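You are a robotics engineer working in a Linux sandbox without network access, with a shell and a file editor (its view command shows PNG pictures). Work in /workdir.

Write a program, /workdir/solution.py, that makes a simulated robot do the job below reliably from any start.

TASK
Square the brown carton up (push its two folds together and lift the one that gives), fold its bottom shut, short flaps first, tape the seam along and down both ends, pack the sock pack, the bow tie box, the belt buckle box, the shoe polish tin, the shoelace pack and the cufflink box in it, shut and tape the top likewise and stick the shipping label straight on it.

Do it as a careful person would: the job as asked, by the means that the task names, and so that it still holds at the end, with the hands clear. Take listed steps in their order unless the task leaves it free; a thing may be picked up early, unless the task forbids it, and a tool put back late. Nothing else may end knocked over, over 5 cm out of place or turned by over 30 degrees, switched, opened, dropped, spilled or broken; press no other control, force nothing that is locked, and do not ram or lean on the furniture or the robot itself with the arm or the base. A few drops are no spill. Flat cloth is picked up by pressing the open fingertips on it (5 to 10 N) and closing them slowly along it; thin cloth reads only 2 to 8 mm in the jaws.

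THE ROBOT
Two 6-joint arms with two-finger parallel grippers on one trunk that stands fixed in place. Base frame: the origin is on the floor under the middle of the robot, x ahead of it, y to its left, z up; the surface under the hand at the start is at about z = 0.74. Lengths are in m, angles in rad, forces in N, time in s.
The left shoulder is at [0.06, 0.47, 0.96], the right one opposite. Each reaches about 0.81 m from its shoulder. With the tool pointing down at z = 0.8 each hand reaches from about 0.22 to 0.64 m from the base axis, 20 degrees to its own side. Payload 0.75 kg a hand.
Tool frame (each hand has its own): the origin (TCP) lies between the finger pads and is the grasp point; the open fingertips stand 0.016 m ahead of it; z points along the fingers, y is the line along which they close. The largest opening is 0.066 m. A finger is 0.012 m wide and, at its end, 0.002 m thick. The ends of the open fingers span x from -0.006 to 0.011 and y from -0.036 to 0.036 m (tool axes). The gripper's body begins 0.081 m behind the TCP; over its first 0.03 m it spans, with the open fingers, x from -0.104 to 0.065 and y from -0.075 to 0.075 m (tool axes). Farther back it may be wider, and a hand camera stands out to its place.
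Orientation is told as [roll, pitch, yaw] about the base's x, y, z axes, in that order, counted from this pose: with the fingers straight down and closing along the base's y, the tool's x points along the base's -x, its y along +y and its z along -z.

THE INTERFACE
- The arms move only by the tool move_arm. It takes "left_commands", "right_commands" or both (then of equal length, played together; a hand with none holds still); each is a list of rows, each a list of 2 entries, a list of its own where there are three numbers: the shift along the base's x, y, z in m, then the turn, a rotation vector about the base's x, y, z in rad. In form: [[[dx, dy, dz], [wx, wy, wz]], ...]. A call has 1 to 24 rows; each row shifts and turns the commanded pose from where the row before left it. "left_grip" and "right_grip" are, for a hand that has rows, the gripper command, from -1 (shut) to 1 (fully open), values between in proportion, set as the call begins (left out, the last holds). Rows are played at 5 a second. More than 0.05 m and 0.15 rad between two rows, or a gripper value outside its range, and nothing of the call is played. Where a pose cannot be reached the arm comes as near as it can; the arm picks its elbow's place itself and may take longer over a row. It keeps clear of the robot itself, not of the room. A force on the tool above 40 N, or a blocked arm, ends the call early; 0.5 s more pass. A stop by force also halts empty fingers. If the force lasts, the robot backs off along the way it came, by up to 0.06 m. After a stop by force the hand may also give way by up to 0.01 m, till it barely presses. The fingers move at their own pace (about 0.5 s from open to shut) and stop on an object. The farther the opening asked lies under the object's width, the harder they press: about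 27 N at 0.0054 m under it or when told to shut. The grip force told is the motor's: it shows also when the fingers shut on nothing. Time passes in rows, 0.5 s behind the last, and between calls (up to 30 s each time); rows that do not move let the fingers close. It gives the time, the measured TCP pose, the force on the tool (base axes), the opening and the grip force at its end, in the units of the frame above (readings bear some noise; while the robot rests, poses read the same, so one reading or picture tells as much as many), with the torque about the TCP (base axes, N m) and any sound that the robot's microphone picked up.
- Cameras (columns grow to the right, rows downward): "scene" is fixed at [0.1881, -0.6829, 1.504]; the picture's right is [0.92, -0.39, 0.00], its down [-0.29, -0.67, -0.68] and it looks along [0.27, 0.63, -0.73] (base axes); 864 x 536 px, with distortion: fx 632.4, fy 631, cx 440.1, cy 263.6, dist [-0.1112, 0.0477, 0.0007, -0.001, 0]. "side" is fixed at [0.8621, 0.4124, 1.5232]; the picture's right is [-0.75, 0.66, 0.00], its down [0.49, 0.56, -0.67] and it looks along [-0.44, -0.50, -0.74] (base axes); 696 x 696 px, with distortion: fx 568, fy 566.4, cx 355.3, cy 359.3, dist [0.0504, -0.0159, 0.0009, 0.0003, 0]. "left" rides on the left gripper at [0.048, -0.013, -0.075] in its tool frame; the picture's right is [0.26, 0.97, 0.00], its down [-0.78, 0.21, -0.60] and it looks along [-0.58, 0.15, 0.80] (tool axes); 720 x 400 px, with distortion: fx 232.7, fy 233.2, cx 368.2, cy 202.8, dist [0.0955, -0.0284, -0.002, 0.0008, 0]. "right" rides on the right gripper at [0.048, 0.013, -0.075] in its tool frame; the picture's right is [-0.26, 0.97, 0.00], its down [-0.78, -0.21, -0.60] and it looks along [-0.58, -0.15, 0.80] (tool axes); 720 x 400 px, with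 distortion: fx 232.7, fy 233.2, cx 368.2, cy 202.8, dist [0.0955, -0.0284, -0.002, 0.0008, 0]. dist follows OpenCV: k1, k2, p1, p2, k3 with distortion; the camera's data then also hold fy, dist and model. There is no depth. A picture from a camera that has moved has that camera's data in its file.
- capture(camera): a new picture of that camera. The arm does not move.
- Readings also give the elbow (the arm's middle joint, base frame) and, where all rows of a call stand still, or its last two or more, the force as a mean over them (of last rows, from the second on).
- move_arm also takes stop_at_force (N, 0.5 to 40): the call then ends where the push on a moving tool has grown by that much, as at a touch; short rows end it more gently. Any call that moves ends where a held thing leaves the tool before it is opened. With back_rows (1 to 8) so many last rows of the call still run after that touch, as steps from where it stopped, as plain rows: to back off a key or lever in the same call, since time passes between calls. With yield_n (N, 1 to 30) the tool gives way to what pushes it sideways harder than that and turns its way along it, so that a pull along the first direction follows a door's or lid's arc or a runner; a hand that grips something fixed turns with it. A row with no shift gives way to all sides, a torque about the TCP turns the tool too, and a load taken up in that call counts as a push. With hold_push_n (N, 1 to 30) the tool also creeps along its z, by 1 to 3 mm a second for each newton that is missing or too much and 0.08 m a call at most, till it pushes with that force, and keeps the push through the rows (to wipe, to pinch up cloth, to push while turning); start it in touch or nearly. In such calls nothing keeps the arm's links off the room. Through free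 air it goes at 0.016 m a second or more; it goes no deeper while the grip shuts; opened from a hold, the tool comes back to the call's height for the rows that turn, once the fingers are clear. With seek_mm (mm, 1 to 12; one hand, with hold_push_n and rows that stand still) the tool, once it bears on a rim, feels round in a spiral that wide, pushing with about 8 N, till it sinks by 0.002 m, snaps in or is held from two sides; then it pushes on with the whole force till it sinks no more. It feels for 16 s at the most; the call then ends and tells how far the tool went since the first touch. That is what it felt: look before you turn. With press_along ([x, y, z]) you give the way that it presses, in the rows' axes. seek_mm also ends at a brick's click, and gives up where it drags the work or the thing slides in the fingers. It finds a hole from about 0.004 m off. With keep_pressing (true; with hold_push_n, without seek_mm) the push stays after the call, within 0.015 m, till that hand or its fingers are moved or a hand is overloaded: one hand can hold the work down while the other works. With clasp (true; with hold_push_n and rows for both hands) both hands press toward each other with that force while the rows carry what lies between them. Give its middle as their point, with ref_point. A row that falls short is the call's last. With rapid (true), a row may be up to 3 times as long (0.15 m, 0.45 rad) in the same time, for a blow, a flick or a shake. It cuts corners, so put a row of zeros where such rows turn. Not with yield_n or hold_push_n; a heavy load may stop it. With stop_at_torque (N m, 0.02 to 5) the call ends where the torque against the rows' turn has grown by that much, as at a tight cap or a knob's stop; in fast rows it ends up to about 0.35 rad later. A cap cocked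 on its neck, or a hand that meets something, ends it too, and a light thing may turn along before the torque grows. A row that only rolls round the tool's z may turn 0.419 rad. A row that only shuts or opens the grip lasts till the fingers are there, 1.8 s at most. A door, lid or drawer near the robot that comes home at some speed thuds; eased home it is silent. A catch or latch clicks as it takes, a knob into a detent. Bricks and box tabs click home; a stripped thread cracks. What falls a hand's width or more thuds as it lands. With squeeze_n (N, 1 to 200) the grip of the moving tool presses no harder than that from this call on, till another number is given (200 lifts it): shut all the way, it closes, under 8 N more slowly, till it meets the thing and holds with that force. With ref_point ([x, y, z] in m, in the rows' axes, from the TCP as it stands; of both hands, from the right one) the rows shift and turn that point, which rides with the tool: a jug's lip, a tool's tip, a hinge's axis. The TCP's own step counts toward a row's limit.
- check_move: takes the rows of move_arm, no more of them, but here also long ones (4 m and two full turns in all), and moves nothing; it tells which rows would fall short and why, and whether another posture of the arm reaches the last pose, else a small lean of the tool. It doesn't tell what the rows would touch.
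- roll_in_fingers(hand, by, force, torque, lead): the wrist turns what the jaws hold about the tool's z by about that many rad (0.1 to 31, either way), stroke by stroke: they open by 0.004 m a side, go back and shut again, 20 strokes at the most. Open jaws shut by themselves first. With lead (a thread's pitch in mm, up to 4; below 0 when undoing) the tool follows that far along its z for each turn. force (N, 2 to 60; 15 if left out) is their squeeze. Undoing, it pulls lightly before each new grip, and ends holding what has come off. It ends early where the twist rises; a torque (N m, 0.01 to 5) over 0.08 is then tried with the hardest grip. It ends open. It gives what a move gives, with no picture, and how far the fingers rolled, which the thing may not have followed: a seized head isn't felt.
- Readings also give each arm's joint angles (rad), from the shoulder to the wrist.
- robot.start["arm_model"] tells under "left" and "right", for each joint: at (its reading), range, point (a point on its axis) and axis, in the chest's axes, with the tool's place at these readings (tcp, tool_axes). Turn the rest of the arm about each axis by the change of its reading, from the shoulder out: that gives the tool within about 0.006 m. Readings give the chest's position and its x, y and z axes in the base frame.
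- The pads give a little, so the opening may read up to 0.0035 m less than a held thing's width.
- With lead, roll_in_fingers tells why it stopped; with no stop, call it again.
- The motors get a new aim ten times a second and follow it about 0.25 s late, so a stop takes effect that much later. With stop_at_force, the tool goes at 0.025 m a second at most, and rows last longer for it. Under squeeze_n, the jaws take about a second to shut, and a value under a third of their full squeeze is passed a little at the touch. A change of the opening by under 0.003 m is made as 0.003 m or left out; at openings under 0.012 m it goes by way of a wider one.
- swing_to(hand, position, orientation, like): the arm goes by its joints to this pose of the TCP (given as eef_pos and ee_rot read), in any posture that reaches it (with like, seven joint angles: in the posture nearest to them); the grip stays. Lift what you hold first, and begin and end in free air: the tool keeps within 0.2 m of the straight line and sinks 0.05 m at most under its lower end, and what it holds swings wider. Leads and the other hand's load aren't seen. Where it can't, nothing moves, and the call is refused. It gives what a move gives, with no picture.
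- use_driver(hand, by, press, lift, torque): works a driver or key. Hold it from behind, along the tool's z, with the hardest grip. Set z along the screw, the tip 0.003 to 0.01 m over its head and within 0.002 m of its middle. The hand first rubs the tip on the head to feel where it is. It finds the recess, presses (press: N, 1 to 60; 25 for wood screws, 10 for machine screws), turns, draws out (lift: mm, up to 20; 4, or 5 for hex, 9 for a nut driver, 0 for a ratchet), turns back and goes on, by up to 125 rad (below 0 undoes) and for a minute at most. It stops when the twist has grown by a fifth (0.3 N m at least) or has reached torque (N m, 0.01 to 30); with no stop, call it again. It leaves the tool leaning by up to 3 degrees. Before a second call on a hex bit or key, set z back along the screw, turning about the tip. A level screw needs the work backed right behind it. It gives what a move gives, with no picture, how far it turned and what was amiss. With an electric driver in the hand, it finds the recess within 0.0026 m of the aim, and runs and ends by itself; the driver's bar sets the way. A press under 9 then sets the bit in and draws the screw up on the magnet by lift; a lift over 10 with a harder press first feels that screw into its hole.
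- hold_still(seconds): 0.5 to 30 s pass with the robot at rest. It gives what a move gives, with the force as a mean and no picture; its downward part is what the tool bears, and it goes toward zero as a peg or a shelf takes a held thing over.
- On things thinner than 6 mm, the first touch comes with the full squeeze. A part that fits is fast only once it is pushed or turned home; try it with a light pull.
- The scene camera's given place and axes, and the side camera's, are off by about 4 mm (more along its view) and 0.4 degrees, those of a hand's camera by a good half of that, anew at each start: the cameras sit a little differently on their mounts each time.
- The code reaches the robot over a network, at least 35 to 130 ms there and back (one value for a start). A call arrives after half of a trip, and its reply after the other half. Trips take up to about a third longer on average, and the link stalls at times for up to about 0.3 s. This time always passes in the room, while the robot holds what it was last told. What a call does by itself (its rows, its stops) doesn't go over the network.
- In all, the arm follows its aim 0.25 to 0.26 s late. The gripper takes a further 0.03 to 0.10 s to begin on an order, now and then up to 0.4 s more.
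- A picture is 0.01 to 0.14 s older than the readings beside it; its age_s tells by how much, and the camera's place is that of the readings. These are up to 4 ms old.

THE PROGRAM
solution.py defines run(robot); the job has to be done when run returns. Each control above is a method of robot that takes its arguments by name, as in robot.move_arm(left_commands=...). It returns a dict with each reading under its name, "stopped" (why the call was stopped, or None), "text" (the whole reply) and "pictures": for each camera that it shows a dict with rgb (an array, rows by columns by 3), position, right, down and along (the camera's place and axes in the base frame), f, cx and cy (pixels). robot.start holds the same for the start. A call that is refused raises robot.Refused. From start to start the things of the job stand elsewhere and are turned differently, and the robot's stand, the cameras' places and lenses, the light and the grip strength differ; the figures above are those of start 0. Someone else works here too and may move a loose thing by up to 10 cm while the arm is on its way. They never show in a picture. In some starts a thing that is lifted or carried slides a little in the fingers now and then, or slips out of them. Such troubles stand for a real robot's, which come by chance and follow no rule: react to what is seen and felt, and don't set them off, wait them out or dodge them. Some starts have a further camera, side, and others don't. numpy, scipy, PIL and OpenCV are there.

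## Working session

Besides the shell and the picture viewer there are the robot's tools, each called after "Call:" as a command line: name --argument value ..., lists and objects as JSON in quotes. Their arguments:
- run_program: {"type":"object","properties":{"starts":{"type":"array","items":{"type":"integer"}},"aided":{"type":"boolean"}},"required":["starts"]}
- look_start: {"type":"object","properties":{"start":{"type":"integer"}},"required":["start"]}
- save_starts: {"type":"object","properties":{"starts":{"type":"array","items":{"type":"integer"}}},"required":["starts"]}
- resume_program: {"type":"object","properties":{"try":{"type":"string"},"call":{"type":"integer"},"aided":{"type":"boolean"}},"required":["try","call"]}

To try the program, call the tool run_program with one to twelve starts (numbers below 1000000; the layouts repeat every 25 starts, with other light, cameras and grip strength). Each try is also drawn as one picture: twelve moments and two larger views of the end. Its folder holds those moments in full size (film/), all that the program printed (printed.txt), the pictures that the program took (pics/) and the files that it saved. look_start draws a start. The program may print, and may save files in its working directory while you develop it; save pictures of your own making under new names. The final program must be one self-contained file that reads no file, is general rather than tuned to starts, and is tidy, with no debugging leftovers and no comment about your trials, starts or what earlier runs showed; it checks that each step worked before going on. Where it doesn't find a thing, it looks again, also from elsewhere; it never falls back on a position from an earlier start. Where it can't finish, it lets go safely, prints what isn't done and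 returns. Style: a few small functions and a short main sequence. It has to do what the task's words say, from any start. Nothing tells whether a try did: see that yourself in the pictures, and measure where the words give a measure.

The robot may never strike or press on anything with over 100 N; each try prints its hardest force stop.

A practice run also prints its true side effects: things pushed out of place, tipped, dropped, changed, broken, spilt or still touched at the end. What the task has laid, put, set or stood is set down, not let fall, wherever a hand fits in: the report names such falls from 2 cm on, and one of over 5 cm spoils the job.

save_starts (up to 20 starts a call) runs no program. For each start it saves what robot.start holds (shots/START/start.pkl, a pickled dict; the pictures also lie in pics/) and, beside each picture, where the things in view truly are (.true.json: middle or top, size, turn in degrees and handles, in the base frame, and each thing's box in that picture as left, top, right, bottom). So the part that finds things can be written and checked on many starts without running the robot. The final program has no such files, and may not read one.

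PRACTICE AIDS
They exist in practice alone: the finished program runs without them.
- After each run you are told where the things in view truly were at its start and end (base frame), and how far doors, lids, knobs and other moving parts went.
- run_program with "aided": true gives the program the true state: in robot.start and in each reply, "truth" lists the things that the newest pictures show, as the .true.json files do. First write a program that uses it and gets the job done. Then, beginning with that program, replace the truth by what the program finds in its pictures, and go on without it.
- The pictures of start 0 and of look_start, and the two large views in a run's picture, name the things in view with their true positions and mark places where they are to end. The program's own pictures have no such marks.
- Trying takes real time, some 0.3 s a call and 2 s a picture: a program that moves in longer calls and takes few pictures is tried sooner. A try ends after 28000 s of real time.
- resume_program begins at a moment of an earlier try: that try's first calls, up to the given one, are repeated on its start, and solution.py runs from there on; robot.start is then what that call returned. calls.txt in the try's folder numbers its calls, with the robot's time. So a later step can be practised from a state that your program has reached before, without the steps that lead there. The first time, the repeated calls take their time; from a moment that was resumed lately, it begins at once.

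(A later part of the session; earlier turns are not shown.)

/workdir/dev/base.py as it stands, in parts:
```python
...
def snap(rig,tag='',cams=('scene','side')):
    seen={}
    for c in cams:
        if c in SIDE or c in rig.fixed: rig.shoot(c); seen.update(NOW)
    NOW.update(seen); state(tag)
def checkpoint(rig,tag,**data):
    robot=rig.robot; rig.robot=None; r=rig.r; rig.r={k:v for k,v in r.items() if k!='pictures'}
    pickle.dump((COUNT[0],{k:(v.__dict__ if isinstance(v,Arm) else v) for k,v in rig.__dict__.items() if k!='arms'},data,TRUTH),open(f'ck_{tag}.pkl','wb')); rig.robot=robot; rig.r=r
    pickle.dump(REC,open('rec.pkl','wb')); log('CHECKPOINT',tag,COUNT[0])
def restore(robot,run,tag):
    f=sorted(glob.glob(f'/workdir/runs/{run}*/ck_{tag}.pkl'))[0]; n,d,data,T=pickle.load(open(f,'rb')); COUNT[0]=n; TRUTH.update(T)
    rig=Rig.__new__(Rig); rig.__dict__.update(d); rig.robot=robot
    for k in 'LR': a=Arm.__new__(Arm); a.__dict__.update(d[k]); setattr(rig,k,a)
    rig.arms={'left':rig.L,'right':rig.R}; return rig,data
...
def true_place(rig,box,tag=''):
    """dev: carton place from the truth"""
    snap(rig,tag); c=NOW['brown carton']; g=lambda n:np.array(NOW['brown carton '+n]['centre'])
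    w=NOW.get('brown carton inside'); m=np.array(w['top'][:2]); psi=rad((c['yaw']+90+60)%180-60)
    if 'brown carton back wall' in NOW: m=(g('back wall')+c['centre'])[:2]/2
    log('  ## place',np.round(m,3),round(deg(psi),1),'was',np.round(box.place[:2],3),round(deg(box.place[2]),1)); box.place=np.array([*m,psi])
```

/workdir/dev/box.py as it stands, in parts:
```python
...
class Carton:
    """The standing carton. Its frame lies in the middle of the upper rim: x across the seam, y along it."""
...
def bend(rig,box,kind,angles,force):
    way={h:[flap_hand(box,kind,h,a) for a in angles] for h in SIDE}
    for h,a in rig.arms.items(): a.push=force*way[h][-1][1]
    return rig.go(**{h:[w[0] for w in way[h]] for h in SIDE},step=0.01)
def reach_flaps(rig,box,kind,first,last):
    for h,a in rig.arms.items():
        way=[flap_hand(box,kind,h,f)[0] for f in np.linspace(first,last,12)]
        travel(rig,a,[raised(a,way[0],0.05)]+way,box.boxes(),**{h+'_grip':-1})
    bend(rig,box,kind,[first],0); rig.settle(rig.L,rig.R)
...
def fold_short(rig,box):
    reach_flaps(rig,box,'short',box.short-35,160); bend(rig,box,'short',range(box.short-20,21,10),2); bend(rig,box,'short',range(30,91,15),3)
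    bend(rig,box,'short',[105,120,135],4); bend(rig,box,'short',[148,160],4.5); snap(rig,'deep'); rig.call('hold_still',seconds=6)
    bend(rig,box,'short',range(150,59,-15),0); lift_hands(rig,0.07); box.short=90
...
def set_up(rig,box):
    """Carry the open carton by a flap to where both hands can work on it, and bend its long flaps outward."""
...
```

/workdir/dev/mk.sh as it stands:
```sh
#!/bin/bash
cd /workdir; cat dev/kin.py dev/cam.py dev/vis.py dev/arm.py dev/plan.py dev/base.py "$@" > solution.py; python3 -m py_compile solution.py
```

```bash
cd /workdir; cat dev/cam.py dev/vis.py dev/e5.py dev/e10.py dev/e13.py dev/cl.py dev/dry.py dev/lg dev/pv.py dev/o.py; ls runs | tail -8
```

```text
import cv2
def Kmat(c): return np.array([[c['f'],0,c['cx']],[0,c.get('fy',c['f']),c['cy']],[0,0,1.]])
def caxes(c):
    U,_,V=np.linalg.svd(np.column_stack([c['right'],c['down'],c['along']])); return U@V
def project(c,P):
    X=(np.atleast_2d(P)-np.array(c['position']))@caxes(c)
    x,y=X[:,0]/X[:,2],X[:,1]/X[:,2]; k1,k2,p1,p2,k3=c.get('dist',[0]*5); r=x*x+y*y; g=1+k1*r+k2*r*r+k3*r**3
    return np.column_stack([c['f']*(x*g+2*p1*x*y+p2*(r+2*x*x))+c['cx'],c.get('fy',c['f'])*(y*g+p1*(r+2*y*y)+2*p2*x*y)+c['cy']])
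def rays(c,uv):
    n=cv2.undistortPointsIter(np.array(uv,float).reshape(-1,1,2),Kmat(c),np.array(c.get('dist',[0]*5),float),None,None,(3,30,1e-8)).reshape(-1,2)
    return np.column_stack([n,np.ones(len(n))])@caxes(c).T
def onplane(c,uv,z):
    d=rays(c,uv); o=np.array(c['position']); return o+d*((z-o[2])/d[:,2:3])
def loadpic(f):
    import json
    c=json.load(open(f[:-4]+'.json')); c['rgb']=cv2.imread(f)[:,:,::-1].copy(); return c
def ortho(c,x0,x1,y0,y1,z,res=0.001):
    xs=np.arange(x1,x0,-res); ys=np.arange(y1,y0,-res); X,Y=np.meshgrid(xs,ys,indexing='ij')
    uv=project(c,np.column_stack([X.ravel(),Y.ravel(),np.full(X.size,z)])).astype(np.float32).reshape(X.shape+(2,))
    return cv2.remap(c['rgb'],uv[...,0],uv[...,1],cv2.INTER_CUBIC)
from scipy.optimize import least_squares
from scipy.ndimage import map_coordinates
TABLE=0.74; BOARD=0.0035; LONG=0.24; SHORT=0.17; TALL=0.106; FLAP=0.085
def carton_boxes(p,R,angle,bottom=(0,0,0,0),top=(0,0,0,0)):
    """frame: x bottom->top, y along the long side, z from front wall to back wall; origin middle of front wall's inner face.
    walls order: front,left,back,right"""
    d=SHORT*np.array([0,-np.cos(angle),np.sin(angle)]); A=np.array([0,-LONG/2,0]); c=[A,-A,-A+d,A+d]; X=np.array([1.,0,0]); out=[]
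    for i in range(4):
        a,b=c[i],c[(i+1)%4]; L=np.linalg.norm(b-a); e=(b-a)/L; n=np.cross(X,e); m=(a+b)/2-n*BOARD/2; hh=TALL/2-(i%2)*0.004
        out.append((m,np.column_stack([X,e,n]),np.array([hh,L/2,BOARD/2])))
        for s,f in ((-1,bottom[i]),(1,top[i])):
            u=s*X*np.cos(f)+n*np.sin(f)
            out.append((m+s*hh*X+u*FLAP/2,np.column_stack([u,e,np.cross(u,e)]),np.array([FLAP/2,L/2-0.002-0.001*(i%2),BOARD/2])))
    return [(p+R@m,R@M,h) for m,M,h in out]
def hits(o,d,boxes):
    best=np.full(len(d),np.inf); face=np.full(len(d),-1)
    for k,(m,M,h) in enumerate(boxes):
        a=(o-m)@M; b=d@M; b[b==0]=1e-12; t1=(-np.sign(b)*h-a)/b; t2=(np.sign(b)*h-a)/b
        t=t1.max(1); ok=(t<t2.min(1))&(t>0)&(t<best); best[ok]=t[ok]; face[ok]=3*k+t1.argmax(1)[ok]
    return best,face
def edge_samples(boxes,step=0.008):
    ids=[];loc=[];tan=[]
    for k,(m,M,h) in enumerate(boxes):
        for a in range(3):
            n=int(2*h[a]/step)
            if n<2: continue
            for s1 in (-1,1):
                for s2 in (-1,1):
                    P=np.zeros((n,3)); P[:,a]=((np.arange(n)+.5)/n*2-1)*h[a]; P[:,(a+1)%3]=s1*h[(a+1)%3]; P[:,(a+2)%3]=s2*h[(a+2)%3]
                    ids+= [k]*n; loc.append(P); tan.append(np.tile(np.eye(3)[a],(n,1)))
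    return np.array(ids),np.vstack(loc),np.vstack(tan)
def place(boxes,ids,loc):
    m=np.array([b[0] for b in boxes]); M=np.array([b[1] for b in boxes]); return m[ids]+np.einsum('nij,nj->ni',M[ids],loc)
def outline(c,boxes,hide=()):
    ids,loc,tan=edge_samples(boxes); P=place(boxes,ids,loc); o=np.array(c['position']); X=(P-o)@caxes(c)
    H,W=c['rgb'].shape[:2]; k=(X[:,2]>0.02)&(np.abs(X[:,0])<X[:,2]*W*0.55/c['f'])&(np.abs(X[:,1])<X[:,2]*H*0.55/c['f'])
    ids,loc,tan,P=ids[k],loc[k],tan[k],P[k]
    if not len(ids): return ids,loc,np.zeros((0,2)),np.zeros((0,2))
    uv=project(c,P); t=project(c,place(boxes,ids,loc+tan*0.001))-uv; n=t[:,::-1]*[1,-1]/np.maximum(np.linalg.norm(t,axis=1),1e-9)[:,None]
    a=hits(o,rays(c,uv+0.3*n),boxes)[1]>=0; b=hits(o,rays(c,uv-0.3*n),boxes)[1]>=0
    n[a]*=-1; k=(a!=b)&(hits(o,rays(c,uv+4*n),boxes)[1]<0)&(uv>3).all(1)&(uv<[W-4,H-4]).all(1)
    if len(hide): k&=hits(o,P-o,hide)[0]>1
    return ids[k],loc[k],uv[k],n[k]
def balance(c):
    im=cv2.GaussianBlur(c['rgb'].astype(np.float32),(0,0),0.7)+2; s=im[::4,::4].reshape(-1,3); L=np.log(s); g=s[:,1]
    k=(np.abs(L[:,0]-L[:,2]-0.08)<0.25)&(np.abs(L[:,0]+L[:,2]-2*L[:,1])<0.16)&(g>70); k&=g>np.percentile(g[k],60) if k.sum()>100 else k
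    return im/(np.median(s[k],0) if k.sum()>50 else np.array([150,146,137.]))
def ramp(x,a,b): return np.clip((x-a)/(b-a),0,1)
def card_map(c):
    im=balance(c); L=np.log(im); warm=L[...,0]-L[...,2]; green=L[...,1]-0.6*L[...,0]-0.4*L[...,2]; v=im.max(2)
    card=ramp(warm,0.1,0.4)*ramp(np.abs(green),0.22,0.14)*ramp(warm,1.0,0.85)
    dark=((v<0.42)&(card<0.6))|(v<0.16); blind=cv2.dilate(cv2.morphologyEx(dark.astype(np.uint8),cv2.MORPH_OPEN,np.ones((7,7))),np.ones((5,5)))
    return np.maximum(card,ramp(v,0.55,0.25)),blind
def find_edges(maps,uv,n,reach,k=4):
    S,blind=maps; t=np.arange(-reach-k,reach+k+1); xy=uv[:,None]+t[None,:,None]*n[:,None]; co=[xy[...,1],xy[...,0]]
    s=map_coordinates(S,co,order=1,mode='nearest'); b=map_coordinates(blind,co,order=0,cval=1)
    cs=np.cumsum(np.pad(s,((0,0),(1,0))),1); cb=np.cumsum(np.pad(b.astype(float),((0,0),(1,0))),1); i=np.arange(k,len(t)-k)
    r=((cs[:,i]-cs[:,i-k])-(cs[:,i+k+1]-cs[:,i+1]))/k; r[cb[:,i+k+1]-cb[:,i-k]>0]=0
    j=(r-0.25*np.abs(t[i])/reach).argmax(1); a=np.arange(len(uv)); ok=r[a,j]>0.5
    w=np.maximum(s[:,:-1]-s[:,1:],0)*(np.abs(t[:-1]+.5-t[i][j][:,None])<2.6); at=(w*(t[:-1]+.5)).sum(1)/np.maximum(w.sum(1),1e-6)
    return ok&(w.sum(1)>0.3),uv+at[:,None]*n
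def moved(c,M,d,about):
    A=M@caxes(c); return dict(c,position=about+M@(np.array(c['position'])-about)+d,right=A[:,0],down=A[:,1],along=A[:,2])
def fit(x,sigma,model,views,reaches=(25,14,7,4,3),mean=None):
    """views: (maps, camera(x))"""
    mean=x.copy() if mean is None else mean
    for reach in reaches:
        boxes=model(x); M=[]; tot=0
        for maps,cam in views:
            ids,loc,uv,n=outline(cam(x),boxes)
            if not len(ids): continue
            ok,at=find_edges(maps,uv,n,reach); M.append((cam,ids[ok],loc[ok],at[ok],n[ok])); tot+=(map_coordinates(maps[1],uv.T[::-1],order=0)==0).sum()
        def res(x):
            boxes=model(x); r=np.concatenate([((project(cam(x),place(boxes,ids,loc))-at)*n).sum(1) for cam,ids,loc,at,n in M]); s=max(reach/4,0.8)
            return r,s
        def cost(x):
            r,s=res(x); return np.concatenate([np.sign(r)*np.sqrt(np.log1p((r/s)**2))*0.5,(x-mean)/sigma])
        sol=least_squares(cost,x,x_scale=sigma,max_nfev=12); x=sol.x
    r=res(x)[0]; return x,(np.abs(r)<1.5).sum()/max(tot,1),len(r),np.sqrt(np.diag(np.linalg.inv(sol.jac.T@sol.jac)))
def draw(c,boxes,im=None,col=(0,255,0)):
    im=c['rgb'][:,:,::-1].copy() if im is None else im
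    ids,loc,tan=edge_samples(boxes,0.003); P=place(boxes,ids,loc); o=np.array(c['position']); X=(P-o)@caxes(c)
    k=(hits(o,P-o,boxes)[0]>0.995)&(X[:,2]>0.02)&(np.abs(X[:,0])<1.8*X[:,2])&(np.abs(X[:,1])<1.2*X[:,2])
    for u in project(c,P[k]).round().astype(int):
        if 0<=u[0]<im.shape[1] and 0<=u[1]<im.shape[0]: im[u[1],u[0]]=col
    return im
def tip(P,R,y=0): return (np.array(P,float)-R@[0.002,y,0.016],R)
def run(robot):
    rig,d=restore(robot,'006','cal'); L,R=rig.L,rig.R; f=d['flat']; C=rz(f[2]); o=np.array([f[0],f[1],TABLE]); W=lambda x,y,z:o+C@[x,y,z]; n0=np.array([0,0,1.5,0,1,0]); rad=np.radians
    Lp=lambda t,y=0.123,z=0.0:tip(W(0,y,z),C@rx(-rad(t))@DOWN)
    Rp=lambda t,y,z:tip(W(0,-0.29+y,z),C@rx(rad(t))@DOWN,-0.033)
    up=lambda P,z:(P[0]+[0,0,z],P[1])
    arc=lambda th,t=8:Rp(t,0.17*(1-np.cos(rad(th))),0.17*np.sin(rad(th))+0.001-0.004*min(th/60,1))
    rig.play(left=L.sweep(L.solve(up(Lp(25,0.13),0.08),n0)),right=R.sweep(R.solve(up(Rp(5,-0.012,0),0.08),n0)),left_grip=-1,right_grip=1)
    rig.go(left=Lp(27,0.132,0.006),right=Rp(8,-0.012,0.009)); rig.settle(L,R,tol=0.001)
    rig.go(left=Lp(27,0.123,-0.001),right=Rp(8,0,0.007),step=0.005); L.way[:]=0
    for F,th in [(10,2),(22,2),(22,5),(22,10),(16,20),(10,35),(6,50),(4,65)]:
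        y,z=0.17*(1-np.cos(rad(th))),0.17*np.sin(rad(th)); u=C@unit([0,0.41-y,-z]); R.push=F*u; L.push=-F*u*[1,1,0]*0.9+[0,0,-1]
        ok=rig.go(left=[Lp(27,0.123,-0.001)]*3,right=arc(th),step=0.01)
    snap(rig,F,['side']); R.push=np.array([0,3,-3.]); L.push=np.array([0,-3,0]); rig.go(left=Lp(27,0.123,-0.001),right=arc(74),step=0.01); snap(rig,74,['side'])
    R.push=np.array([0,2,-5.]); L.push=np.zeros(3); rig.go(left=Lp(27,0.123,0.001),right=arc(78),step=0.01); rig.go(left=Lp(30,0.17,0.1)); snap(rig,'left off',['side'])
    rig.go(right=[arc(84),arc(90)],step=0.01); snap(rig,90,['side']); checkpoint(rig,'90')
    c=NOW['brown carton']['centre']; H=np.array([c[0]-0.049,c[1]+0.1235,0.83])
    def F(f,r=0.05,off=0):
        f=rad(f); hd=np.interp(f,[0,2.2],[-0.5,0.2]); return tip(H+[-r*np.cos(f)-off*np.sin(f),-r*np.sin(f)+off*np.cos(f),0],rz(hd)@ry(-1.45)@DOWN)
    rig.play(left=L.sweep(L.solve(up(F(0,off=0.05),0.07),np.array([0.8,0.3,2.4,0,-0.7,0]))))
    rig.go(left=F(0,off=0.02))
    for top in (45,90,110,130):
        rig.go(left=[F(f) for f in np.arange(0,top+1,5.0)[::-3][::-1]],step=0.02); snap(rig,f'fold {top}',['side'])
        rig.go(left=[F(f,off=0.005) for f in np.arange(0,top+1,5.0)[::-3]],step=0.02); snap(rig,'free',['side'])
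    rig.call('hold_still',seconds=20); snap(rig,'later',['side','left'])
    checkpoint(rig,'flap')
def run(robot):
    rig,d=restore(robot,'014','90'); L,R=rig.L,rig.R; L.grip=-1; f=[0.4299,-0.0363,-0.0056]; C=rz(f[2]); o=np.array([f[0],f[1],TABLE]); W=lambda x,y,z:o+C@[x,y,z]
    Rp=lambda t,y,z:tip(W(0,-0.29+y,z),C@rx(rad(t))@DOWN,-0.033)
    arc=lambda th,t=8:Rp(t,0.17*(1-np.cos(rad(th))),0.17*np.sin(rad(th))+0.001-0.004*min(th/60,1))
    box=[block([.29,-.16,.74],[.57,.09,.92])]
    rig.go(left=up(L.true(),0.1)); travel(rig,L,PARK['left'],box+clutter()); state('park')
    R.push=np.array([0,2,-5.]); rig.go(right=[arc(a,t) for a,t in((100,8),(110,10),(120,13),(130,16),(135,18))],step=0.01); snap(rig,135,['side','scene'])
    rig.call('hold_still',seconds=20); snap(rig,'held',['side'])
    rig.go(right=[arc(a,t) for a,t in((130,16),(120,13),(110,10),(100,8),(90,8))],step=0.01); snap(rig,90,['side'])
    R.push=np.zeros(3); rig.go(right=arc(90)); rig.go(right=(arc(90)[0]+[0,-0.04,0.05],arc(90)[1]),step=0.01); snap(rig,'free',['side'])
    rig.call('hold_still',seconds=20); snap(rig,'later'); checkpoint(rig,'tube')
def run(robot):
    rig,d=restore(robot,'027','tube'); L,R=rig.L,rig.R; p=np.array([0.428,-0.047,0.8285]); K=rz(rad(2)); obs=clutter()+[hull(p,K)]
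    goal=np.array([0.40,-0.09,0.878]); way=[]
    for f in np.linspace(0,1,19):
        a=f*np.pi/2; c=p+(goal-p)*f; c[2]=TABLE+0.0885*np.cos(a)+0.138*np.sin(a)+0.012*min(f*10,(1-f)*10,1); way.append((c,rz(rad(2)*(1-f))@ry(a),rad(20)*np.sin(a)**2*min(1,(1-f)*9)))
    def H(w,back=0,yaw=rad(25),flip=-1):
        c,K,e=w; F=K@ry(e); M=F@tool([np.cos(yaw),np.sin(yaw),0],np.array([0,0,flip*1.]))
        return c+K@[-0.053,0,0.0868]+F@[-0.05,-0.01,0]-M[:,2]*back,M
    travel(rig,R,[H(way[0],0.1)]+[H(w) for w in way],obs,right_grip=-0.2)
    rig.go(right=H(way[0]),step=0.015); rig.settle(R); rig.play(right=[R.q]*4,right_grip=-1); snap(rig,'pinch')
    for part in (way[1:5],way[5:11],way[11:17],way[17:]):
        rig.go(right=[H(w) for w in part],step=0.015); snap(rig,'way')
    rig.play(right=[R.q]*4,right_grip=0); rig.go(right=H(way[-1],0.1)); snap(rig,'free'); checkpoint(rig,'stand')
def hull(p,K,x=0.138): return (p,K,np.array([x,0.124,0.089]))
def clasp_pose(p,K,side,tau,at=(0,0.02),gap=0):
    """side +1: the wall at +y of the carton's frame K"""
    z=np.array([np.sin(tau),-side*np.cos(tau),0]); x=np.array([np.cos(tau),side*np.sin(tau),0]); M=K@np.column_stack([x,np.cross(z,x),z])
    return tip(p+K@[at[0],side*(0.1235+gap+0.006*abs(np.sin(tau))),at[1]],M)
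def glide(frames,step=0.02,turn=0.08):
    out=[frames[0]]
    for a,b in zip(frames,frames[1:]):
        d=b[0]-a[0]; t=logr(b[1]@a[1].T); n=int(max(np.linalg.norm(d)/step,np.linalg.norm(t)/turn))+1
        out+=[(a[0]+d*k/n,rv(t*k/n)@a[1]) for k in range(1,n+1)]
    return out
TIPS=np.array([[x,y,0.016] for x in (-0.004,0.007) for y in (-0.002,0.002)])
def poke(P,n,M):
    """Pose in which the shut fingertips, turned as M, touch the point P of a face with the outward normal n."""
    c=M@[0.0015,0,0.016]; return P-c-n*((TIPS@M.T-c)@n).min(),M
def prod(p,K,side,u,roll,gap=0,down=rad(28),fwd=rad(15)):
    n=side*K[:,1]; f=np.cross(K[:,1],[0,0,1.]); z=unit(-n+np.tan(fwd)*f-np.tan(down)*np.array([0,0,1.]))
    return poke(p+K@[u,0,0]+n*(0.1235+gap),n,tool(z,np.cross([0,0,1.],z))@rz(-side*roll/np.dot(z,-n)))
#!/usr/bin/env python3
"""dry run of solution.py with an ideal robot (catches reach errors). usage: dry.py [start]"""
import os,sys,pickle,numpy as np
os.makedirs('/tmp/dry',exist_ok=True); os.chdir('/tmp/dry'); G={'__name__':'x'}; exec(open('/workdir/solution.py').read(),G)
st=pickle.load(open(f'/workdir/shots/{sys.argv[1] if len(sys.argv)>1 else 24}/start.pkl','rb'))
def call(s,name,**kw):
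    r=dict(st,stopped=None)
    for h,a in s.arms.items(): a.grip=kw.get(h+'_grip',a.grip)
    for h,a in s.arms.items():
        p,R=G['fk'](h,a.q); r[h+'_eef_pos']=p; r[h+'_ee_rot']=G['Rot'].from_matrix(R@G['DOWN'].T).as_euler('xyz'); r[h+'_joint angles']=np.insert(a.q,2,0)
    s.r=r; G['true_place']=lambda *a:0; G['NOW'].update(G['TRUTH']); return r
G['Rig'].call=call
G['true_place']=lambda *a:0
class R: start=st
G['run'](R()); print('dry ok')
#!/bin/bash
d=$(ls -d /workdir/runs/* | sort -V | tail -1); [ -n "$2" ] && d=$(ls -d /workdir/runs/$2* | head -1)
grep -v capture $d/log.txt | grep -E "${1:-.}" | sed 's/  */ /g; s/, /,/g' | cut -c1-${W:-210}; tail -5 $d/printed.txt
import numpy as np
# pv.py [run|0] pattern n cols [w]: last n matching pics
import cv2,glob,numpy as np,sys,re
a=sys.argv; run=sorted(glob.glob('/workdir/runs/'+('' if a[1]=='0' else a[1])+'*'))[-1]; fs=[f for f in sorted(glob.glob(run+'/pics/*.png')) if re.search(a[2],f.split('/')[-1])][-int(a[3]):]; cols=int(a[4]); W=int(a[5]) if len(a)>5 else 480
exec(open('/workdir/dev/cam.py').read()); out=[]
for f in fs:
    c=loadpic(f); im=(255*(c['rgb'][:,:,::-1]/255.)**0.7).astype(np.uint8)
    if 'scene' in f or 'side' in f:
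        P=np.array([float(v) for v in a[6].split(',')]) if len(a)>6 else np.array([.385,-.07,.9,.27]); u=project(c,P[:3])[0]; r=P[3]*c['f']/np.linalg.norm(P[:3]-c['position'])
        im=cv2.resize(cv2.getRectSubPix(im,(int(2*r),int(1.5*r)),tuple(map(float,u))),(W,W*3//4),interpolation=cv2.INTER_CUBIC)
    else: im=cv2.resize(im[:,93:627],(W,W*3//4),interpolation=cv2.INTER_AREA)
    cv2.putText(im,f.split('/')[-1][:-4],(3,12),0,.4,(0,255,255),1); out.append(im)
while len(out)%cols: out.append(out[0]*0)
cv2.imwrite('/workdir/v/m.png',np.vstack([np.hstack(out[i:i+cols]) for i in range(0,len(out),cols)]))
# offline pose study helpers
exec(open('/workdir/dev/t.py').read()); exec(open('/workdir/dev/arm.py').read()); exec(open('/workdir/dev/plan.py').read()); rad=np.radians; deg=np.degrees
exec(open('/workdir/dev/cl.py').read()); X,Y,Z=np.eye(3)
def boxpts(x,y,z,s=0.012):
    g=[np.linspace(a,b,max(2,int((b-a)/s)+1)) for a,b in (x,y,z)]; P=np.stack(np.meshgrid(*g,indexing='ij'),-1).reshape(-1,3)
    on=sum(((P[:,k]==g[k][0])|(P[:,k]==g[k][-1])).astype(int) for k in range(3)); return P[on>=2]
def fingers(w):
    out=[]
    for z in np.linspace(.016,-.075,14):
        f=min((.016-z)/.059,1); x0,x1=-.005-.022*f,.008+.019*f; t=.002+.027*f
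        out+=[[x,s*(w/2+y),z] for x in (x0,(x0+x1)/2,x1) for y in (0,t) for s in(1,-1)]
    return np.array(out)
BODYP=np.vstack([boxpts((-.022,.025),(-.075,.075),(-.097,-.075)),boxpts((-.03,.03),(-.05,.05),(-.135,-.097)),boxpts((-.104,-.07),(-.022,.022),(-.11,-.088)),boxpts((-.118,-.065),(-.022,.022),(-.14,-.11)),boxpts((-.065,-.03),(-.015,.015),(-.135,-.11)),boxpts((.03,.066),(-.026,.026),(-.1,-.07)),[[.037*np.cos(a),.037*np.sin(a),z] for a in np.arange(0,6.28,.6) for z in(-.15,-.17,-.19,-.21)]])
def pts(P,L): return np.column_stack([P[0]+L@P[1].T,np.zeros(len(L))])
def standing(c,psi,rim,long=0,short=0):
    R=rz(psi)@ry(np.pi/2); return carton_boxes(np.array([c[0],c[1],rim-TALL/2])-R@[0,0,SHORT/2],R,np.pi/2,rad([long,short,long,short]))
def reach(h,poses,show=False):
    best=(-9,None,'')
    for near in BRANCHES:
        q=near*1.; Q=[]
        for p,R in poses:
            q=ik(h,p,R,q)
            if q is None: return (-1-max(np.linalg.norm(p-R[:,2]*WRIST-shoulder(h)) for p,R in poses),None,'far')
            Q.append(q)
        Q=np.array(Q); ms=[(Q-LO).min(),(HI-Q).min(),np.abs(Q[:,4]).min()-0.15,Q[:,2].min()-0.6,(.9-np.abs(np.diff(Q,axis=0)).max()) if len(Q)>1 else 9]; m=min(ms)
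        if m>best[0]: best=(m,Q,'lhsej'[np.argmin(ms)])
    return best
def search(f,x0,sig,n=1500,seed=0):
    rng=np.random.default_rng(seed); x=np.array(x0,float); b=f(x)
    for k in range(n):
        y=x+rng.normal(size=len(x))*sig*rng.choice([1,.3,.1])*(rng.random(len(x))<.5); s=f(y)
        if s>=b: x,b=y,s
    return x,b
041_start24
042_start24
043_start24
044_start24
045_start24
046_start24
047_start24
048_start24
```

```bash
cd /workdir; sed -n '/^13[89] /,/^156 /p' runs/048*/log.txt | cut -c1-260
```

```text
138 l at [ 0.316 -0.022  1.049] err [-5  0  6] rot [-12  -3  -1] F [-7.6, 16.8, -7.2] w 0.0 q [ 1.13  0.56  0.82 -0.14  1.52 -2.49]
138 r at [ 0.452 -0.121  1.043] err [ 2 -2 -1] rot [-7 -3  1] F [-10.7, -8.9, -5.9] w 0.0 q [0.64 0.53 0.89 0.24 1.59 1.32]
139 capture scene
140 capture side
  ## 140 short ([0.332, -0.137, 0.879], -35.0, 90) inside [0.381, -0.067, 0.926] | wall 87.7 87.7 | bot -19.1 91.9 -14.6 97.2 | top . . . . | gun None
  ## place [ 0.384 -0.068] 55.0 was [ 0.386 -0.07 ] 54.0
141 l at [ 0.317 -0.023  1.047] err [-4 -1  3] rot [-6 -1 -9] F [-4.1, 7.9, -1.2] w 0.0 q [ 1.13  0.57  0.82 -0.13  1.52 -2.5 ]
142 l at [0.51  0.131 1.078] err [ 1  2 -1] rot [-1  1  6] F [14.3, -9.0, 5.6] w 0.0 q [ 0.56  0.44  0.97  0.23  1.3  -1.98]
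143 l at [0.461 0.053 1.033] err [-3 -1 -1] rot [ 7 10  2] F [-1.7, 1.7, 1.2] w 0.0 q [ 0.61  0.56  0.98  0.61  1.31 -1.71]
144 r at [ 0.452 -0.121  1.042] err [ 3 -2 -2] rot [-8  0 -3] F [8.8, 5.0, 4.1] w 0.0 q [0.64 0.53 0.89 0.24 1.59 1.32]
145 r at [ 0.324 -0.204  1.047] err [-3  1  1] rot [ 4 -1  4] F [5.1, 4.5, 2.6] w 0.0 q [ 0.66 -0.22  1.94  0.31  1.01 -0.35]
146 r at [ 0.305 -0.189  1.032] err [ 0 -1 -3] rot [-3  5 -4] F [0.2, -1.0, 2.2] w 0.0 q [ 0.69 -0.2   1.98  0.4   0.99 -0.36]
147 l at [0.459 0.053 0.983] err [-4 -1 -1] rot [-4 -2 -4] F [0.9, -1.7, 4.5] w 0.0 q [ 0.61  0.56  1.15  0.66  1.17 -1.83]
147 r at [ 0.304 -0.19   0.983] err [-2 -2 -2] rot [-5  9 -6] F [0.7, 0.7, 4.3] w 0.0 q [ 0.68 -0.15  2.11  0.46  0.84 -0.46]
148 l at [0.465 0.058 0.983] err [ 2  3 -1] rot [ 5 11  6] F [-12.3, 8.3, -2.7] w 0.0 q [ 0.59  0.58  1.12  0.65  1.19 -1.82]
148 r at [ 0.306 -0.187  0.985] err [1 1 0] rot [ 2 -1  5] F [-4.6, -4.6, -1.7] w 0.0 q [ 0.68 -0.15  2.1   0.47  0.84 -0.48]
149 l at [0.464 0.053 0.984] err [ 0 -1  0] rot [-3  2  0] F [3.2, -2.0, -0.4] w 0.0 q [ 0.6   0.58  1.12  0.66  1.18 -1.83]
150 l at [0.434 0.003 1.007] err [9 3 2] rot [-4 -9 13] F [-5.7, 11.5, -1.2] w 0.0 q [ 0.72  0.59  1.02  0.59  1.17 -1.66]
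150 r at [ 0.343 -0.135  1.006] err [-1  0  0] rot [-2 -4  6] F [-4.8, -8.1, -1.0] w 0.0 q [ 0.74  0.03  1.82  0.4   0.91 -0.35]
151 l at [ 0.436 -0.004  0.985] err [24 15 -4] rot [ 8 -7 43] F [1.9, 9.1, 4.1] w 0.0 q [ 0.73  0.62  1.05  0.58  1.11 -1.64]
151 r at [ 0.357 -0.116  0.989] err [ 0 -1 -1] rot [-5  3  3] F [-8.4, -11.1, 0.8] w 0.0 q [ 0.75  0.12  1.76  0.41  0.88 -0.35]
152 l at [ 0.423 -0.016  0.953] err [ 18  14 -11] rot [20 -5 28] F [5.7, 4.2, 4.0] w 0.0 q [ 0.77  0.64  1.11  0.59  1.03 -1.67]
152 r at [ 0.363 -0.107  0.958] err [-1 -2 -5] rot [-9  5  9] F [-1.5, -4.1, 7.8] w 0.0 q [ 0.75  0.19  1.77  0.44  0.81 -0.4 ]
153 l at [ 0.399 -0.032  0.934] err [ -5  -2 -16] rot [ 26  17 -15] F [1.1, -1.6, 3.1] w 0.0 q [ 0.81  0.66  1.13  0.61  1.01 -1.69]
153 r at [ 0.365 -0.105  0.943] err [ 0 -1 -8] rot [-8  1  7] F [2.0, 1.8, 6.4] w 0.0 q [ 0.76  0.21  1.79  0.46  0.77 -0.43]
154 capture scene
155 capture side
  ## 155 long ([0.286, -0.185, 0.879], -40.0, 90) inside [0.341, -0.118, 0.926] | wall 87.7 87.7 | bot 72.2 91.8 3.7 96.5 | top . . -1.6 . | gun None
157 l at [ 0.413 -0.02   0.99 ] err [1 0 2] rot [ 3 -4  2] F [-0.7, -0.1, -6.3] w 0.0 q [ 0.78  0.6   1.05  0.58  1.11 -1.64]
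157 r at [ 0.357 -0.115  0.991] err [0 0 1] rot [  0 -10   4] F [5.7, 5.5, -0.9] w 0.0 q [ 0.75  0.11  1.77  0.41  0.87 -0.35]
158 l at [ 0.413 -0.02   1.041] err [ 1 -1  3] rot [-3 -7 -3] F [-12.3, 12.4, -4.4] w 0.0 q [ 0.78  0.6   0.89  0.55  1.25 -1.55]
158 r at [ 0.356 -0.114  1.044] err [-1  1  4] rot [12 -8  5] F [0.2, 1.0, -4.7] w 0.0 q [ 0.75  0.07  1.64  0.37  1.01 -0.28]
159 capture scene
160 capture side
  ## 160 open ([0.286, -0.184, 0.879], -40.0, 90) inside [0.342, -0.117, 0.926] | wall . 87.7 | bot 41.1 91.8 3.7 96.5 | top . . 0.3 . | gun None
  ## place [ 0.344 -0.119] 50.0 was [ 0.384 -0.068] 55.0
CHECKPOINT open 160
161 r at [ 0.353 -0.496  1.071] err [-3  4  0] rot [-5  1 -1] F [6.0, 0.0, 3.1] w 0.0 q [-0.08 -0.36  1.91 -0.01  1.4   0.02]
162 l at [ 0.413 -0.02   1.038] err [1 0 0] rot [ 1 -2  0] F [6.3, -7.8, 4.4] w 0.0659 q [ 0.78  0.61  0.89  0.55  1.25 -1.55]
163 l at [ 0.297 -0.05   1.048] err [-1  1 -1] rot [ 0  1 -2] F [5.2, -13.9, 2.0] w 0.0658 q [ 1.28  0.33  1.38 -0.63  0.86  0.79]
164 l at [ 0.284 -0.055  1.035] err [9 6 5] rot [-13  -9  14] F [1.7, 1.2, 6.7] w 0.0654 q [ 1.3   0.34  1.4  -0.6   0.85  0.89]
165 l at [ 0.271 -0.054  0.919] err [ -4   7 -31] rot [58 23  4] F [1.2, -3.0, 3.5] w 0.0659 q [ 1.32  0.46  1.57 -0.75  0.68  1.11]
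166 capture scene
167 capture side
  ## 167 hold ([0.299, -0.273, 0.879], -6.0, 90) inside [0.308, -0.187, 0.926] | wall . 87.8 | bot 40.6 91.5 16.4 96.2 | top . 0 -1.3 . | gun None
  ## place [ 0.311 -0.187] 84.0 was [ 0.344 -0.119] 50.0
## gun turn 4 [[-0.0124  0.1063  2.6201  2.6704  0.2396  0.2585]
 [-0.0148  0.3413  2.6129  2.8621  0.4572  0.053 ]]
168 r at [ 0.352 -0.497  1.071] err [-4  3 -1] rot [-7  0 -4] F [6.5, 0.2, 3.2] w 0.0524 q [-0.08 -0.37  1.92 -0.01  1.4   0.02]
169 r at [ 0.44  -0.438  0.866] err [11 11 16] rot [-28 -72 103] F [0.9, -1.0, 3.6] w 0.0524 q [-0.02  0.06  2.55  2.37  0.37  0.24]
170 r at [ 0.427 -0.447  0.848] err [-3  2 -2] rot [5 5 2] F [1.1, 0.3, 2.3] w 0.0524 q [-0.01  0.07  2.58  2.48  0.33  0.24]
171 r at [ 0.394 -0.462  0.814] err [-3  1 -2] rot [3 2 3] F [0.6, 0.1, 2.5] w 0.0524 q [-0.01  0.11  2.63  2.67  0.25  0.26]
172 r at [ 0.398 -0.462  0.766] err [1 1 0] rot [-1 -5  2] F [-3.4, 0.6, 5.9] w 0.0524 q [-0.01  0.35  2.61  2.87  0.47  0.05]
173 r at [ 0.399 -0.464  0.765] err [ 2  0 -1] rot [ 0 -3  0] F [-3.9, 1.0, 1.0] w 0.0221 q [-0.02  0.35  2.61  2.86  0.46  0.05]
174 r at [ 0.397 -0.462  0.838] err [0 2 2] rot [ 3 -5  6] F [0.4, -1.8, -9.4] w 0.0217 q [-0.01  0.01  2.61  2.41  0.16  0.52]
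175 capture scene
176 capture side
  ## 176 lifted ([0.299, -0.273, 0.879], -6.0, 90) inside None | wall . 87.8 | bot . 91.5 16.4 96.2 | top . 0 -1.3 . | gun ([0.436, -0.435, 0.837], 9.0, 4, [[0.346, -0.467, 0.843]])
  ## @@ lifted handle in G [-0.239  0.037  0.003] centre [-0.145  0.054 -0.004] w 0.0217
177 r at [ 0.471 -0.436  0.903] err [-3  1  0] rot [0 3 0] F [-1.0, -1.0, -7.0] w 0.0217 q [-0.01  0.01  2.44  2.15  0.3   0.25]
178 r at [ 0.543 -0.353  1.115] err [  2  28 -43] rot [ 561  319 -348] F [-8.0, -0.3, -7.9] w 0.0217 q [-0.01  0.02  1.7   0.98  0.88 -0.72]
179 r at [ 0.538 -0.378  1.155] err [-3  3 -3] rot [ 2 10  5] F [-8.4, 0.4, -9.0] w 0.0217 q [-0.    0.02  1.45  0.6   1.09 -1.06]
180 r at [ 0.507 -0.204  1.145] err [-4  1  0] rot [-8  2  5] F [-14.1, -3.2, -9.8] w 0.0217 q [ 0.27  0.35  1.06  0.83  1.46 -1.12]
181 r at [ 0.512 -0.205  1.146] err [2 0 0] rot [10 -3 -1] F [-13.0, -3.4, -9.3] w 0.0217 q [ 0.26  0.37  1.05  0.85  1.46 -1.13]
182 r at [ 0.511 -0.206  1.144] err [ 1 -1 -1] rot [-2  7 -4] F [2.4, 0.0, -9.6] w 0.0217 q [ 0.26  0.37  1.05  0.83  1.47 -1.11]
183 capture side
184 capture scene
185 capture left
  ## 185 ready ([0.299, -0.273, 0.879], -6.0, 90) inside None | wall . 87.8 | bot . 91.5 16.4 96.2 | top . 0 -1.3 . | gun ([0.521, -0.196, 1.097], 110.0, 105, [[0.513, -0.22, 1.189]])
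  ## @@ ready handle in G [-0.233  0.031  0.011] centre [-0.142  0.049 -0.014] w 0.0217
CHECKPOINT ready 185
```

```bash
cd /workdir; cat > dev/f2.py <<'E'
def run(robot):
    rig,d=restore(robot,'033','stand'); box=Carton([.396,-.081,0],True); L,R=rig.L,rig.R
    set_up(rig,box); true_place(rig,box,'spread'); fold_short(rig,box); true_place(rig,box,'short'); checkpoint(rig,'short',box=box.__dict__)
    reach_flaps(rig,box,'long',box.long-25,90)
    for a in (-30,-15,0,10,20,30,40,50,60,75,90):
        bend(rig,box,'long',[a],3); snap(rig,f'f{a}',['side','left'] if a in (10,30,40) else ['side'])
E
dev/mk.sh dev/box.py dev/gun.py dev/f2.py; python3 dev/dry.py
```

```text
dry ok
```

Call:
resume_program --try "033_start24" --call 97 --aided true

```text
start 24: the program ran to its end; ended at 267 s after 80 calls; force stops 1, the hardest at 40 N; side effects: prize carton left bottom is still touched; prize carton front bottom is still touched; picture: runs/049_start24/film.png
truly, at the start (base frame, m): brown carton middle [0.43, -0.035, 0.742], turned -90.0 degrees; sock pack middle [0.289, 0.184, 0.759], turned 62.0 degrees; brown carton inside top [0.383, -0.035, 0.828], turned -90.0 degrees; bow tie box middle [0.507, 0.162, 0.753], turned 92.0 degrees; belt buckle box middle [0.39, 0.277, 0.752], turned -87.0 degrees; shoe polish tin middle [0.467, 0.264, 0.751], turned 97.0 degrees; shoelace pack middle [0.601, 0.116, 0.75], turned -1.0 degrees; cufflink box middle [0.305, 0.275, 0.755], turned -95.0 degrees; shipping label middle [0.59, 0.225, 0.815], turned -90.0 degrees; small sail middle [0.355, 0.381, 0.779], turned -90.0 degrees; small sail middle [0.355, 0.436, 0.779], turned -90.0 degrees; topmast middle [0.49, 0.355, 0.783], turned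 -70.0 degrees; brown carton front bottom flap middle [0.334, -0.035, 0.742], turned to 0.0 degrees (shut 90.0, open 0.0); brown carton back bottom flap middle [0.334, -0.205, 0.752], turned to 0.0 degrees (shut 90.0, open 0.0); brown carton left bottom flap middle [0.338, 0.0, 0.749], turned to 0.0 degrees (shut 90.0, open 0.0); brown carton back wall middle [0.43, -0.205, 0.752], turned to 178.0 degrees (shut 90.0, open 0.0)
truly, at the end (base frame, m): brown carton middle [0.503, -0.097, 0.879], turned -4.0 degrees; sock pack middle [0.289, 0.184, 0.759], turned 62.0 degrees; bow tie box middle [0.507, 0.163, 0.753], turned 92.0 degrees; belt buckle box middle [0.39, 0.277, 0.752], turned -87.0 degrees; shoe polish tin middle [0.467, 0.264, 0.751], turned 97.0 degrees; shoelace pack middle [0.603, 0.117, 0.75], turned -2.0 degrees; cufflink box middle [0.305, 0.275, 0.755], turned -95.0 degrees; shipping label middle [0.59, 0.225, 0.815], turned -90.0 degrees; brown carton left bottom flap middle [0.447, -0.023, 0.96], turned to 41.6 degrees (shut 90.0, open 0.0); brown carton front bottom flap middle [0.502, -0.11, 0.973], turned to -17.8 degrees (shut 90.0, open 0.0); brown carton left wall middle [0.421, -0.009, 0.879], turned to 67.0 degrees (shut 90.0, open 0.0); brown carton back bottom flap middle [0.582, 0.066, 0.974], turned to -11.1 degrees (shut 90.0, open 0.0); brown carton front top flap middle [0.503, -0.097, 0.783], turned to 0.1 degrees (shut 90.0, open 0.0); brown carton back wall middle [0.581, 0.058, 0.879], turned to 113.0 degrees (shut 90.0, open 0.0); brown carton left top flap middle [0.421, -0.009, 0.786], turned to 0.0 degrees (shut 90.0, open 0.0); brown carton right bottom flap middle [0.659, -0.027, 0.971], turned to 6.8 degrees (shut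 90.0, open 0.0)
truly, parts that move: brown carton front bottom flap turns from 90 (shut) to 0 (open) degrees: 0 at the start, -47.9 to 0.1 on the way, -17.8 at the end; brown carton back bottom flap turns from 90 (shut) to 0 (open) degrees: 0 at the start, -32.1 to 0 on the way, -11.1 at the end; brown carton left bottom flap turns from 90 (shut) to 0 (open) degrees: 0 at the start, 0 to 49 on the way, 41.6 at the end; brown carton back wall turns from 90 (shut) to 0 (open) degrees: 178 at the start, 91.3 to 178 on the way, 113 at the end; brown carton right bottom flap turns from 90 (shut) to 0 (open) degrees: 0 at the start, 0 to 20.5 on the way, 6.8 at the end; brown carton right wall turns from 90 (shut) to 0 (open) degrees: 88.7 at the start, 52.5 to 88.7 on the way, 75.1 at the end; brown carton left wall turns from 90 (shut) to 0 (open) degrees: 88.7 at the start, 52.5 to 88.7 on the way, 67 at the end; brown carton front top flap turns from 90 (shut) to 0 (open) degrees: 0.4 at the start, -0.7 to 0.4 on the way, 0.1 at the end
```

```bash
cd /workdir; dev/lg | sed -n '/CHECKPOINT/,$p' | cut -c1-170
```

```text
CHECKPOINT short 142
143 l at [ 0.318 -0.023 1.057] err [-4 -1 13] rot [-20 -13 -16] F [-1.0,3.7,-1.6] w 0.0 q [ 1.13 0.56 0.79 -0.14 1.54 -2.5 ]
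144 l at [0.465 0.119 1.081] err [-2 2 14] rot [ 8 -17 20] F [9.3,-8.0,1.8] w 0.0 q [ 0.69 0.19 1.41 0.07 0.89 -1.22]
145 l at [0.441 0.086 1.047] err [ 0 1 12] rot [ 16 -11 14] F [2.2,-1.2,3.8] w 0.0 q [ 0.71 0.24 1.45 0.26 0.86 -1.04]
146 r at [ 0.455 -0.117 1.052] err [2 1 8] rot [ 13 -12 -3] F [-3.3,-2.4,-2.0] w 0.0 q [0.64 0.55 0.84 0.26 1.62 1.31]
147 r at [ 0.451 -0.228 1.132] err [-3 5 12] rot [ 6 25 19] F [9.4,5.6,5.5] w 0.0 q [ 0.42 0.26 1.03 0.34 1.68 -0.91]
148 r at [ 0.445 -0.201 1.047] err [-1 4 12] rot [ 4 21 22] F [1.2,0.9,3.3] w 0.0 q [ 0.41 0.4 1.16 0.51 1.65 -1.04]
149 l at [0.44 0.084 0.996] err [-1 0 11] rot [ 17 -10 8] F [2.0,-1.6,3.9] w 0.0 q [ 0.71 0.27 1.57 0.31 0.71 -1.11]
149 r at [ 0.448 -0.205 1.007] err [ 2 0 22] rot [28 17 9] F [3.8,-1.8,13.3] w 0.0 q [ 0.39 0.4 1.3 0.53 1.52 -1.14]
150 l at [0.445 0.089 0.985] err [4 5 1] rot [16 0 21] F [1.4,-1.8,4.2] w 0.0 q [ 0.7 0.28 1.58 0.33 0.69 -1.13]
150 r at [ 0.447 -0.209 0.999] err [ 2 -4 14] rot [ 4 -15 15] F [9.4,-0.8,11.0] w 0.0 q [ 0.4 0.38 1.34 0.5 1.48 -1.15]
151 l at [0.442 0.086 0.983] err [ 1 1 -1] rot [ 2 -3 12] F [1.7,-1.4,4.1] w 0.0 q [ 0.7 0.28 1.6 0.36 0.67 -1.15]
151 r at [ 0.436 -0.196 0.974] err [-10 9 -11] rot [-23 27 24] F [0.1,0.3,3.3] w 0.0 q [ 0.43 0.41 1.38 0.49 1.45 -1.14]
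152 l at [0.439 0.084 0.983] err [-2 0 -1] rot [ 0 6 -2] F [-7.0,6.1,-2.4] w 0.0 q [ 0.7 0.28 1.6 0.38 0.68 -1.17]
152 r at [ 0.45 -0.208 0.984] err [ 4 -3 -1] rot [ 1 -3 -4] F [0.2,0.6,-4.6] w 0.0 q [ 0.4 0.4 1.36 0.5 1.45 -1.15]
153 l at [0.434 0.066 1.002] err [-7 -5 5] rot [-10 -3 -17] F [-7.9,8.2,-2.3] w 0.0 q [ 0.74 0.29 1.53 0.34 0.72 -1.12]
153 r at [ 0.445 -0.187 1.001] err [-1 6 3] rot [ 4 -5 10] F [-10.5,-6.1,-2.8] w 0.0 q [ 0.44 0.41 1.29 0.5 1.48 -1.1 ]
 ## 154 f-30 ([0.487,-0.121,0.879],14.0,89) inside [0.466,-0.038,0.928] | wall 75.1 75.1 | bot -20.3 25.7 -14 6.8 | top . . . . | gun None
155 l at [0.434 0.051 1.007] err [-6 -5 2] rot [ -7 -2 -17] F [-8.3,9.5,-3.4] w 0.0 q [ 0.76 0.32 1.46 0.3 0.75 -1.06]
155 r at [ 0.447 -0.175 1.008] err [1 2 2] rot [13 -2 3] F [-11.0,-7.1,-2.8] w 0.0 q [ 0.46 0.43 1.24 0.51 1.49 -1.06]
 ## 156 f-15 ([0.495,-0.133,0.879],9.0,89) inside [0.482,-0.048,0.927] | wall . 72.9 | bot -14.4 25.7 -10.5 6.8 | top -0.1 . . . | gun None
157 l at [0.431 0.031 1.009] err [-9 -9 -1] rot [ -7 4 -26] F [-9.2,8.3,-2.2] w 0.0 q [ 0.8 0.36 1.39 0.28 0.78 -1.02]
157 r at [ 0.445 -0.155 1.011] err [-1 6 1] rot [11 0 10] F [-10.5,-7.1,-2.4] w 0.0 q [ 0.5 0.46 1.18 0.51 1.51 -1.02]
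 ## 158 f0 ([0.493,-0.121,0.879],1.0,90) inside [0.492,-0.034,0.926] | wall . 66.1 | bot -14.8 25.5 -10.9 6.8 | top . 0 . . | gun None
159 l at [0.431 0.021 1.007] err [-10 -8 -1] rot [ -5 4 -28] F [-8.9,9.8,-2.6] w 0.0 q [ 0.81 0.39 1.35 0.26 0.79 -0.99]
159 r at [ 0.447 -0.143 1.009] err [0 6 0] rot [10 2 11] F [-11.9,-6.8,-3.2] w 0.0 q [ 0.52 0.49 1.14 0.51 1.51 -0.99]
 ## 161 f10 ([0.496,-0.113,0.879],-3.0,90) inside [0.501,-0.027,0.926] | wall . 71.3 | bot -15.2 25.5 -10.9 6.8 | top . 0 . . | gun None
162 l at [0.43 0.01 1.002] err [-10 -7 -3] rot [ 0 9 -26] F [-8.3,10.3,-3.0] w 0.0 q [ 0.83 0.42 1.32 0.24 0.79 -0.96]
162 r at [ 0.447 -0.132 1.004] err [ 0 6 -2] rot [10 2 7] F [-10.5,-7.3,-2.6] w 0.0 q [ 0.53 0.51 1.12 0.51 1.49 -0.98]
 ## 163 f20 ([0.494,-0.105,0.879],-7.0,90) inside [0.504,-0.019,0.926] | wall . 73.8 | bot -15.2 25.5 -11 6.8 | top . 0 . . | gun None
164 l at [0.431 0.001 0.996] err [-9 -7 -4] rot [ 1 9 -25] F [-8.2,11.2,-1.6] w 0.0 q [ 0.84 0.45 1.29 0.23 0.79 -0.94]
164 r at [ 0.447 -0.125 0.999] err [ 0 3 -2] rot [10 3 3] F [-12.1,-8.5,-1.8] w 0.0 q [ 0.55 0.53 1.11 0.51 1.48 -0.97]
 ## 166 f30 ([0.494,-0.103,0.879],-8.0,90) inside [0.505,-0.017,0.926] | wall . 74.2 | bot -12.8 28.8 -11 6.8 | top . 0 . . | gun None
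167 l at [ 0.432 -0.008 0.99 ] err [-7 -6 -3] rot [ -1 6 -25] F [-8.1,11.2,-0.1] w 0.0 q [ 0.85 0.48 1.26 0.22 0.78 -0.93]
167 r at [ 0.45 -0.119 0.992] err [ 3 0 -2] rot [9 4 0] F [-10.7,-9.9,-2.3] w 0.0 q [ 0.55 0.56 1.09 0.51 1.47 -0.96]
 ## 169 f40 ([0.495,-0.102,0.879],-7.0,90) inside [0.505,-0.016,0.926] | wall . 73.4 | bot -9.5 35.2 -11 6.8 | top . 0 . . | gun None
170 l at [ 0.437 -0.01 0.988] err [-2 -2 4] rot [ -3 -2 -14] F [-11.5,16.0,3.3] w 0.0 q [ 0.85 0.5 1.24 0.2 0.77 -0.91]
170 r at [ 0.455 -0.118 0.985] err [ 8 -6 0] rot [ 4 0 -10] F [-11.3,-12.1,-0.3] w 0.0 q [ 0.55 0.57 1.08 0.51 1.46 -0.96]
 ## 171 f50 ([0.5,-0.097,0.879],-4.0,90) inside [0.507,-0.011,0.926] | wall . 70.7 | bot -11.7 36.1 -11 . | top -0.1 0 . . | gun None
172 l at [ 0.44 -0.013 0.985] err [ 1 1 10] rot [ -7 -10 -11] F [-10.9,16.2,9.0] w 0.0 q [ 0.85 0.51 1.23 0.2 0.76 -0.91]
172 r at [ 0.458 -0.118 0.976] err [ 10 -11 0] rot [ 2 0 -17] F [1.2,-6.1,6.4] w 0.0 q [ 0.55 0.58 1.09 0.51 1.44 -0.96]
 ## 173 f60 ([0.503,-0.096,0.879],-4.0,90) inside [0.51,-0.009,0.926] | wall . 69.1 | bot -13.4 37.1 -11.1 . | top -0.7 0 . . | gun None
174 l at [ 0.442 -0.015 0.984] err [ 3 3 21] rot [-25 -18 -4] F [-2.8,6.8,21.1] w 0.0 q [ 0.85 0.51 1.25 0.21 0.73 -0.91]
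174 r at [ 0.459 -0.119 0.961] err [ 11 -17 -2] rot [ -3 3 -21] F [0.3,-9.4,8.9] w 0.0 q [ 0.55 0.59 1.12 0.51 1.41 -0.98]
 ## 175 f75 ([0.503,-0.096,0.879],-4.0,90) inside [0.51,-0.01,0.926] | wall . 68 | bot -15.1 38.7 -11.1 . | top -0.3 0 . . | gun None
176 l at [ 0.444 -0.018 0.981] err [ 4 1 31] rot [-47 -34 -5] F [-2.6,5.0,22.0] w 0.0 q [ 0.85 0.51 1.27 0.22 0.68 -0.93]
176 r at [ 0.461 -0.122 0.944] err [ 14 -20 -7] rot [ -5 5 -26] F [1.6,-7.5,5.4] w 0.0 q [ 0.54 0.61 1.15 0.51 1.37 -1. ]
 ## 177 f90 ([0.503,-0.097,0.879],-4.0,90) inside [0.51,-0.01,0.926] | wall . 67 | bot -17.8 41.6 -11.1 . | top 0.1 0 . . | gun None
```

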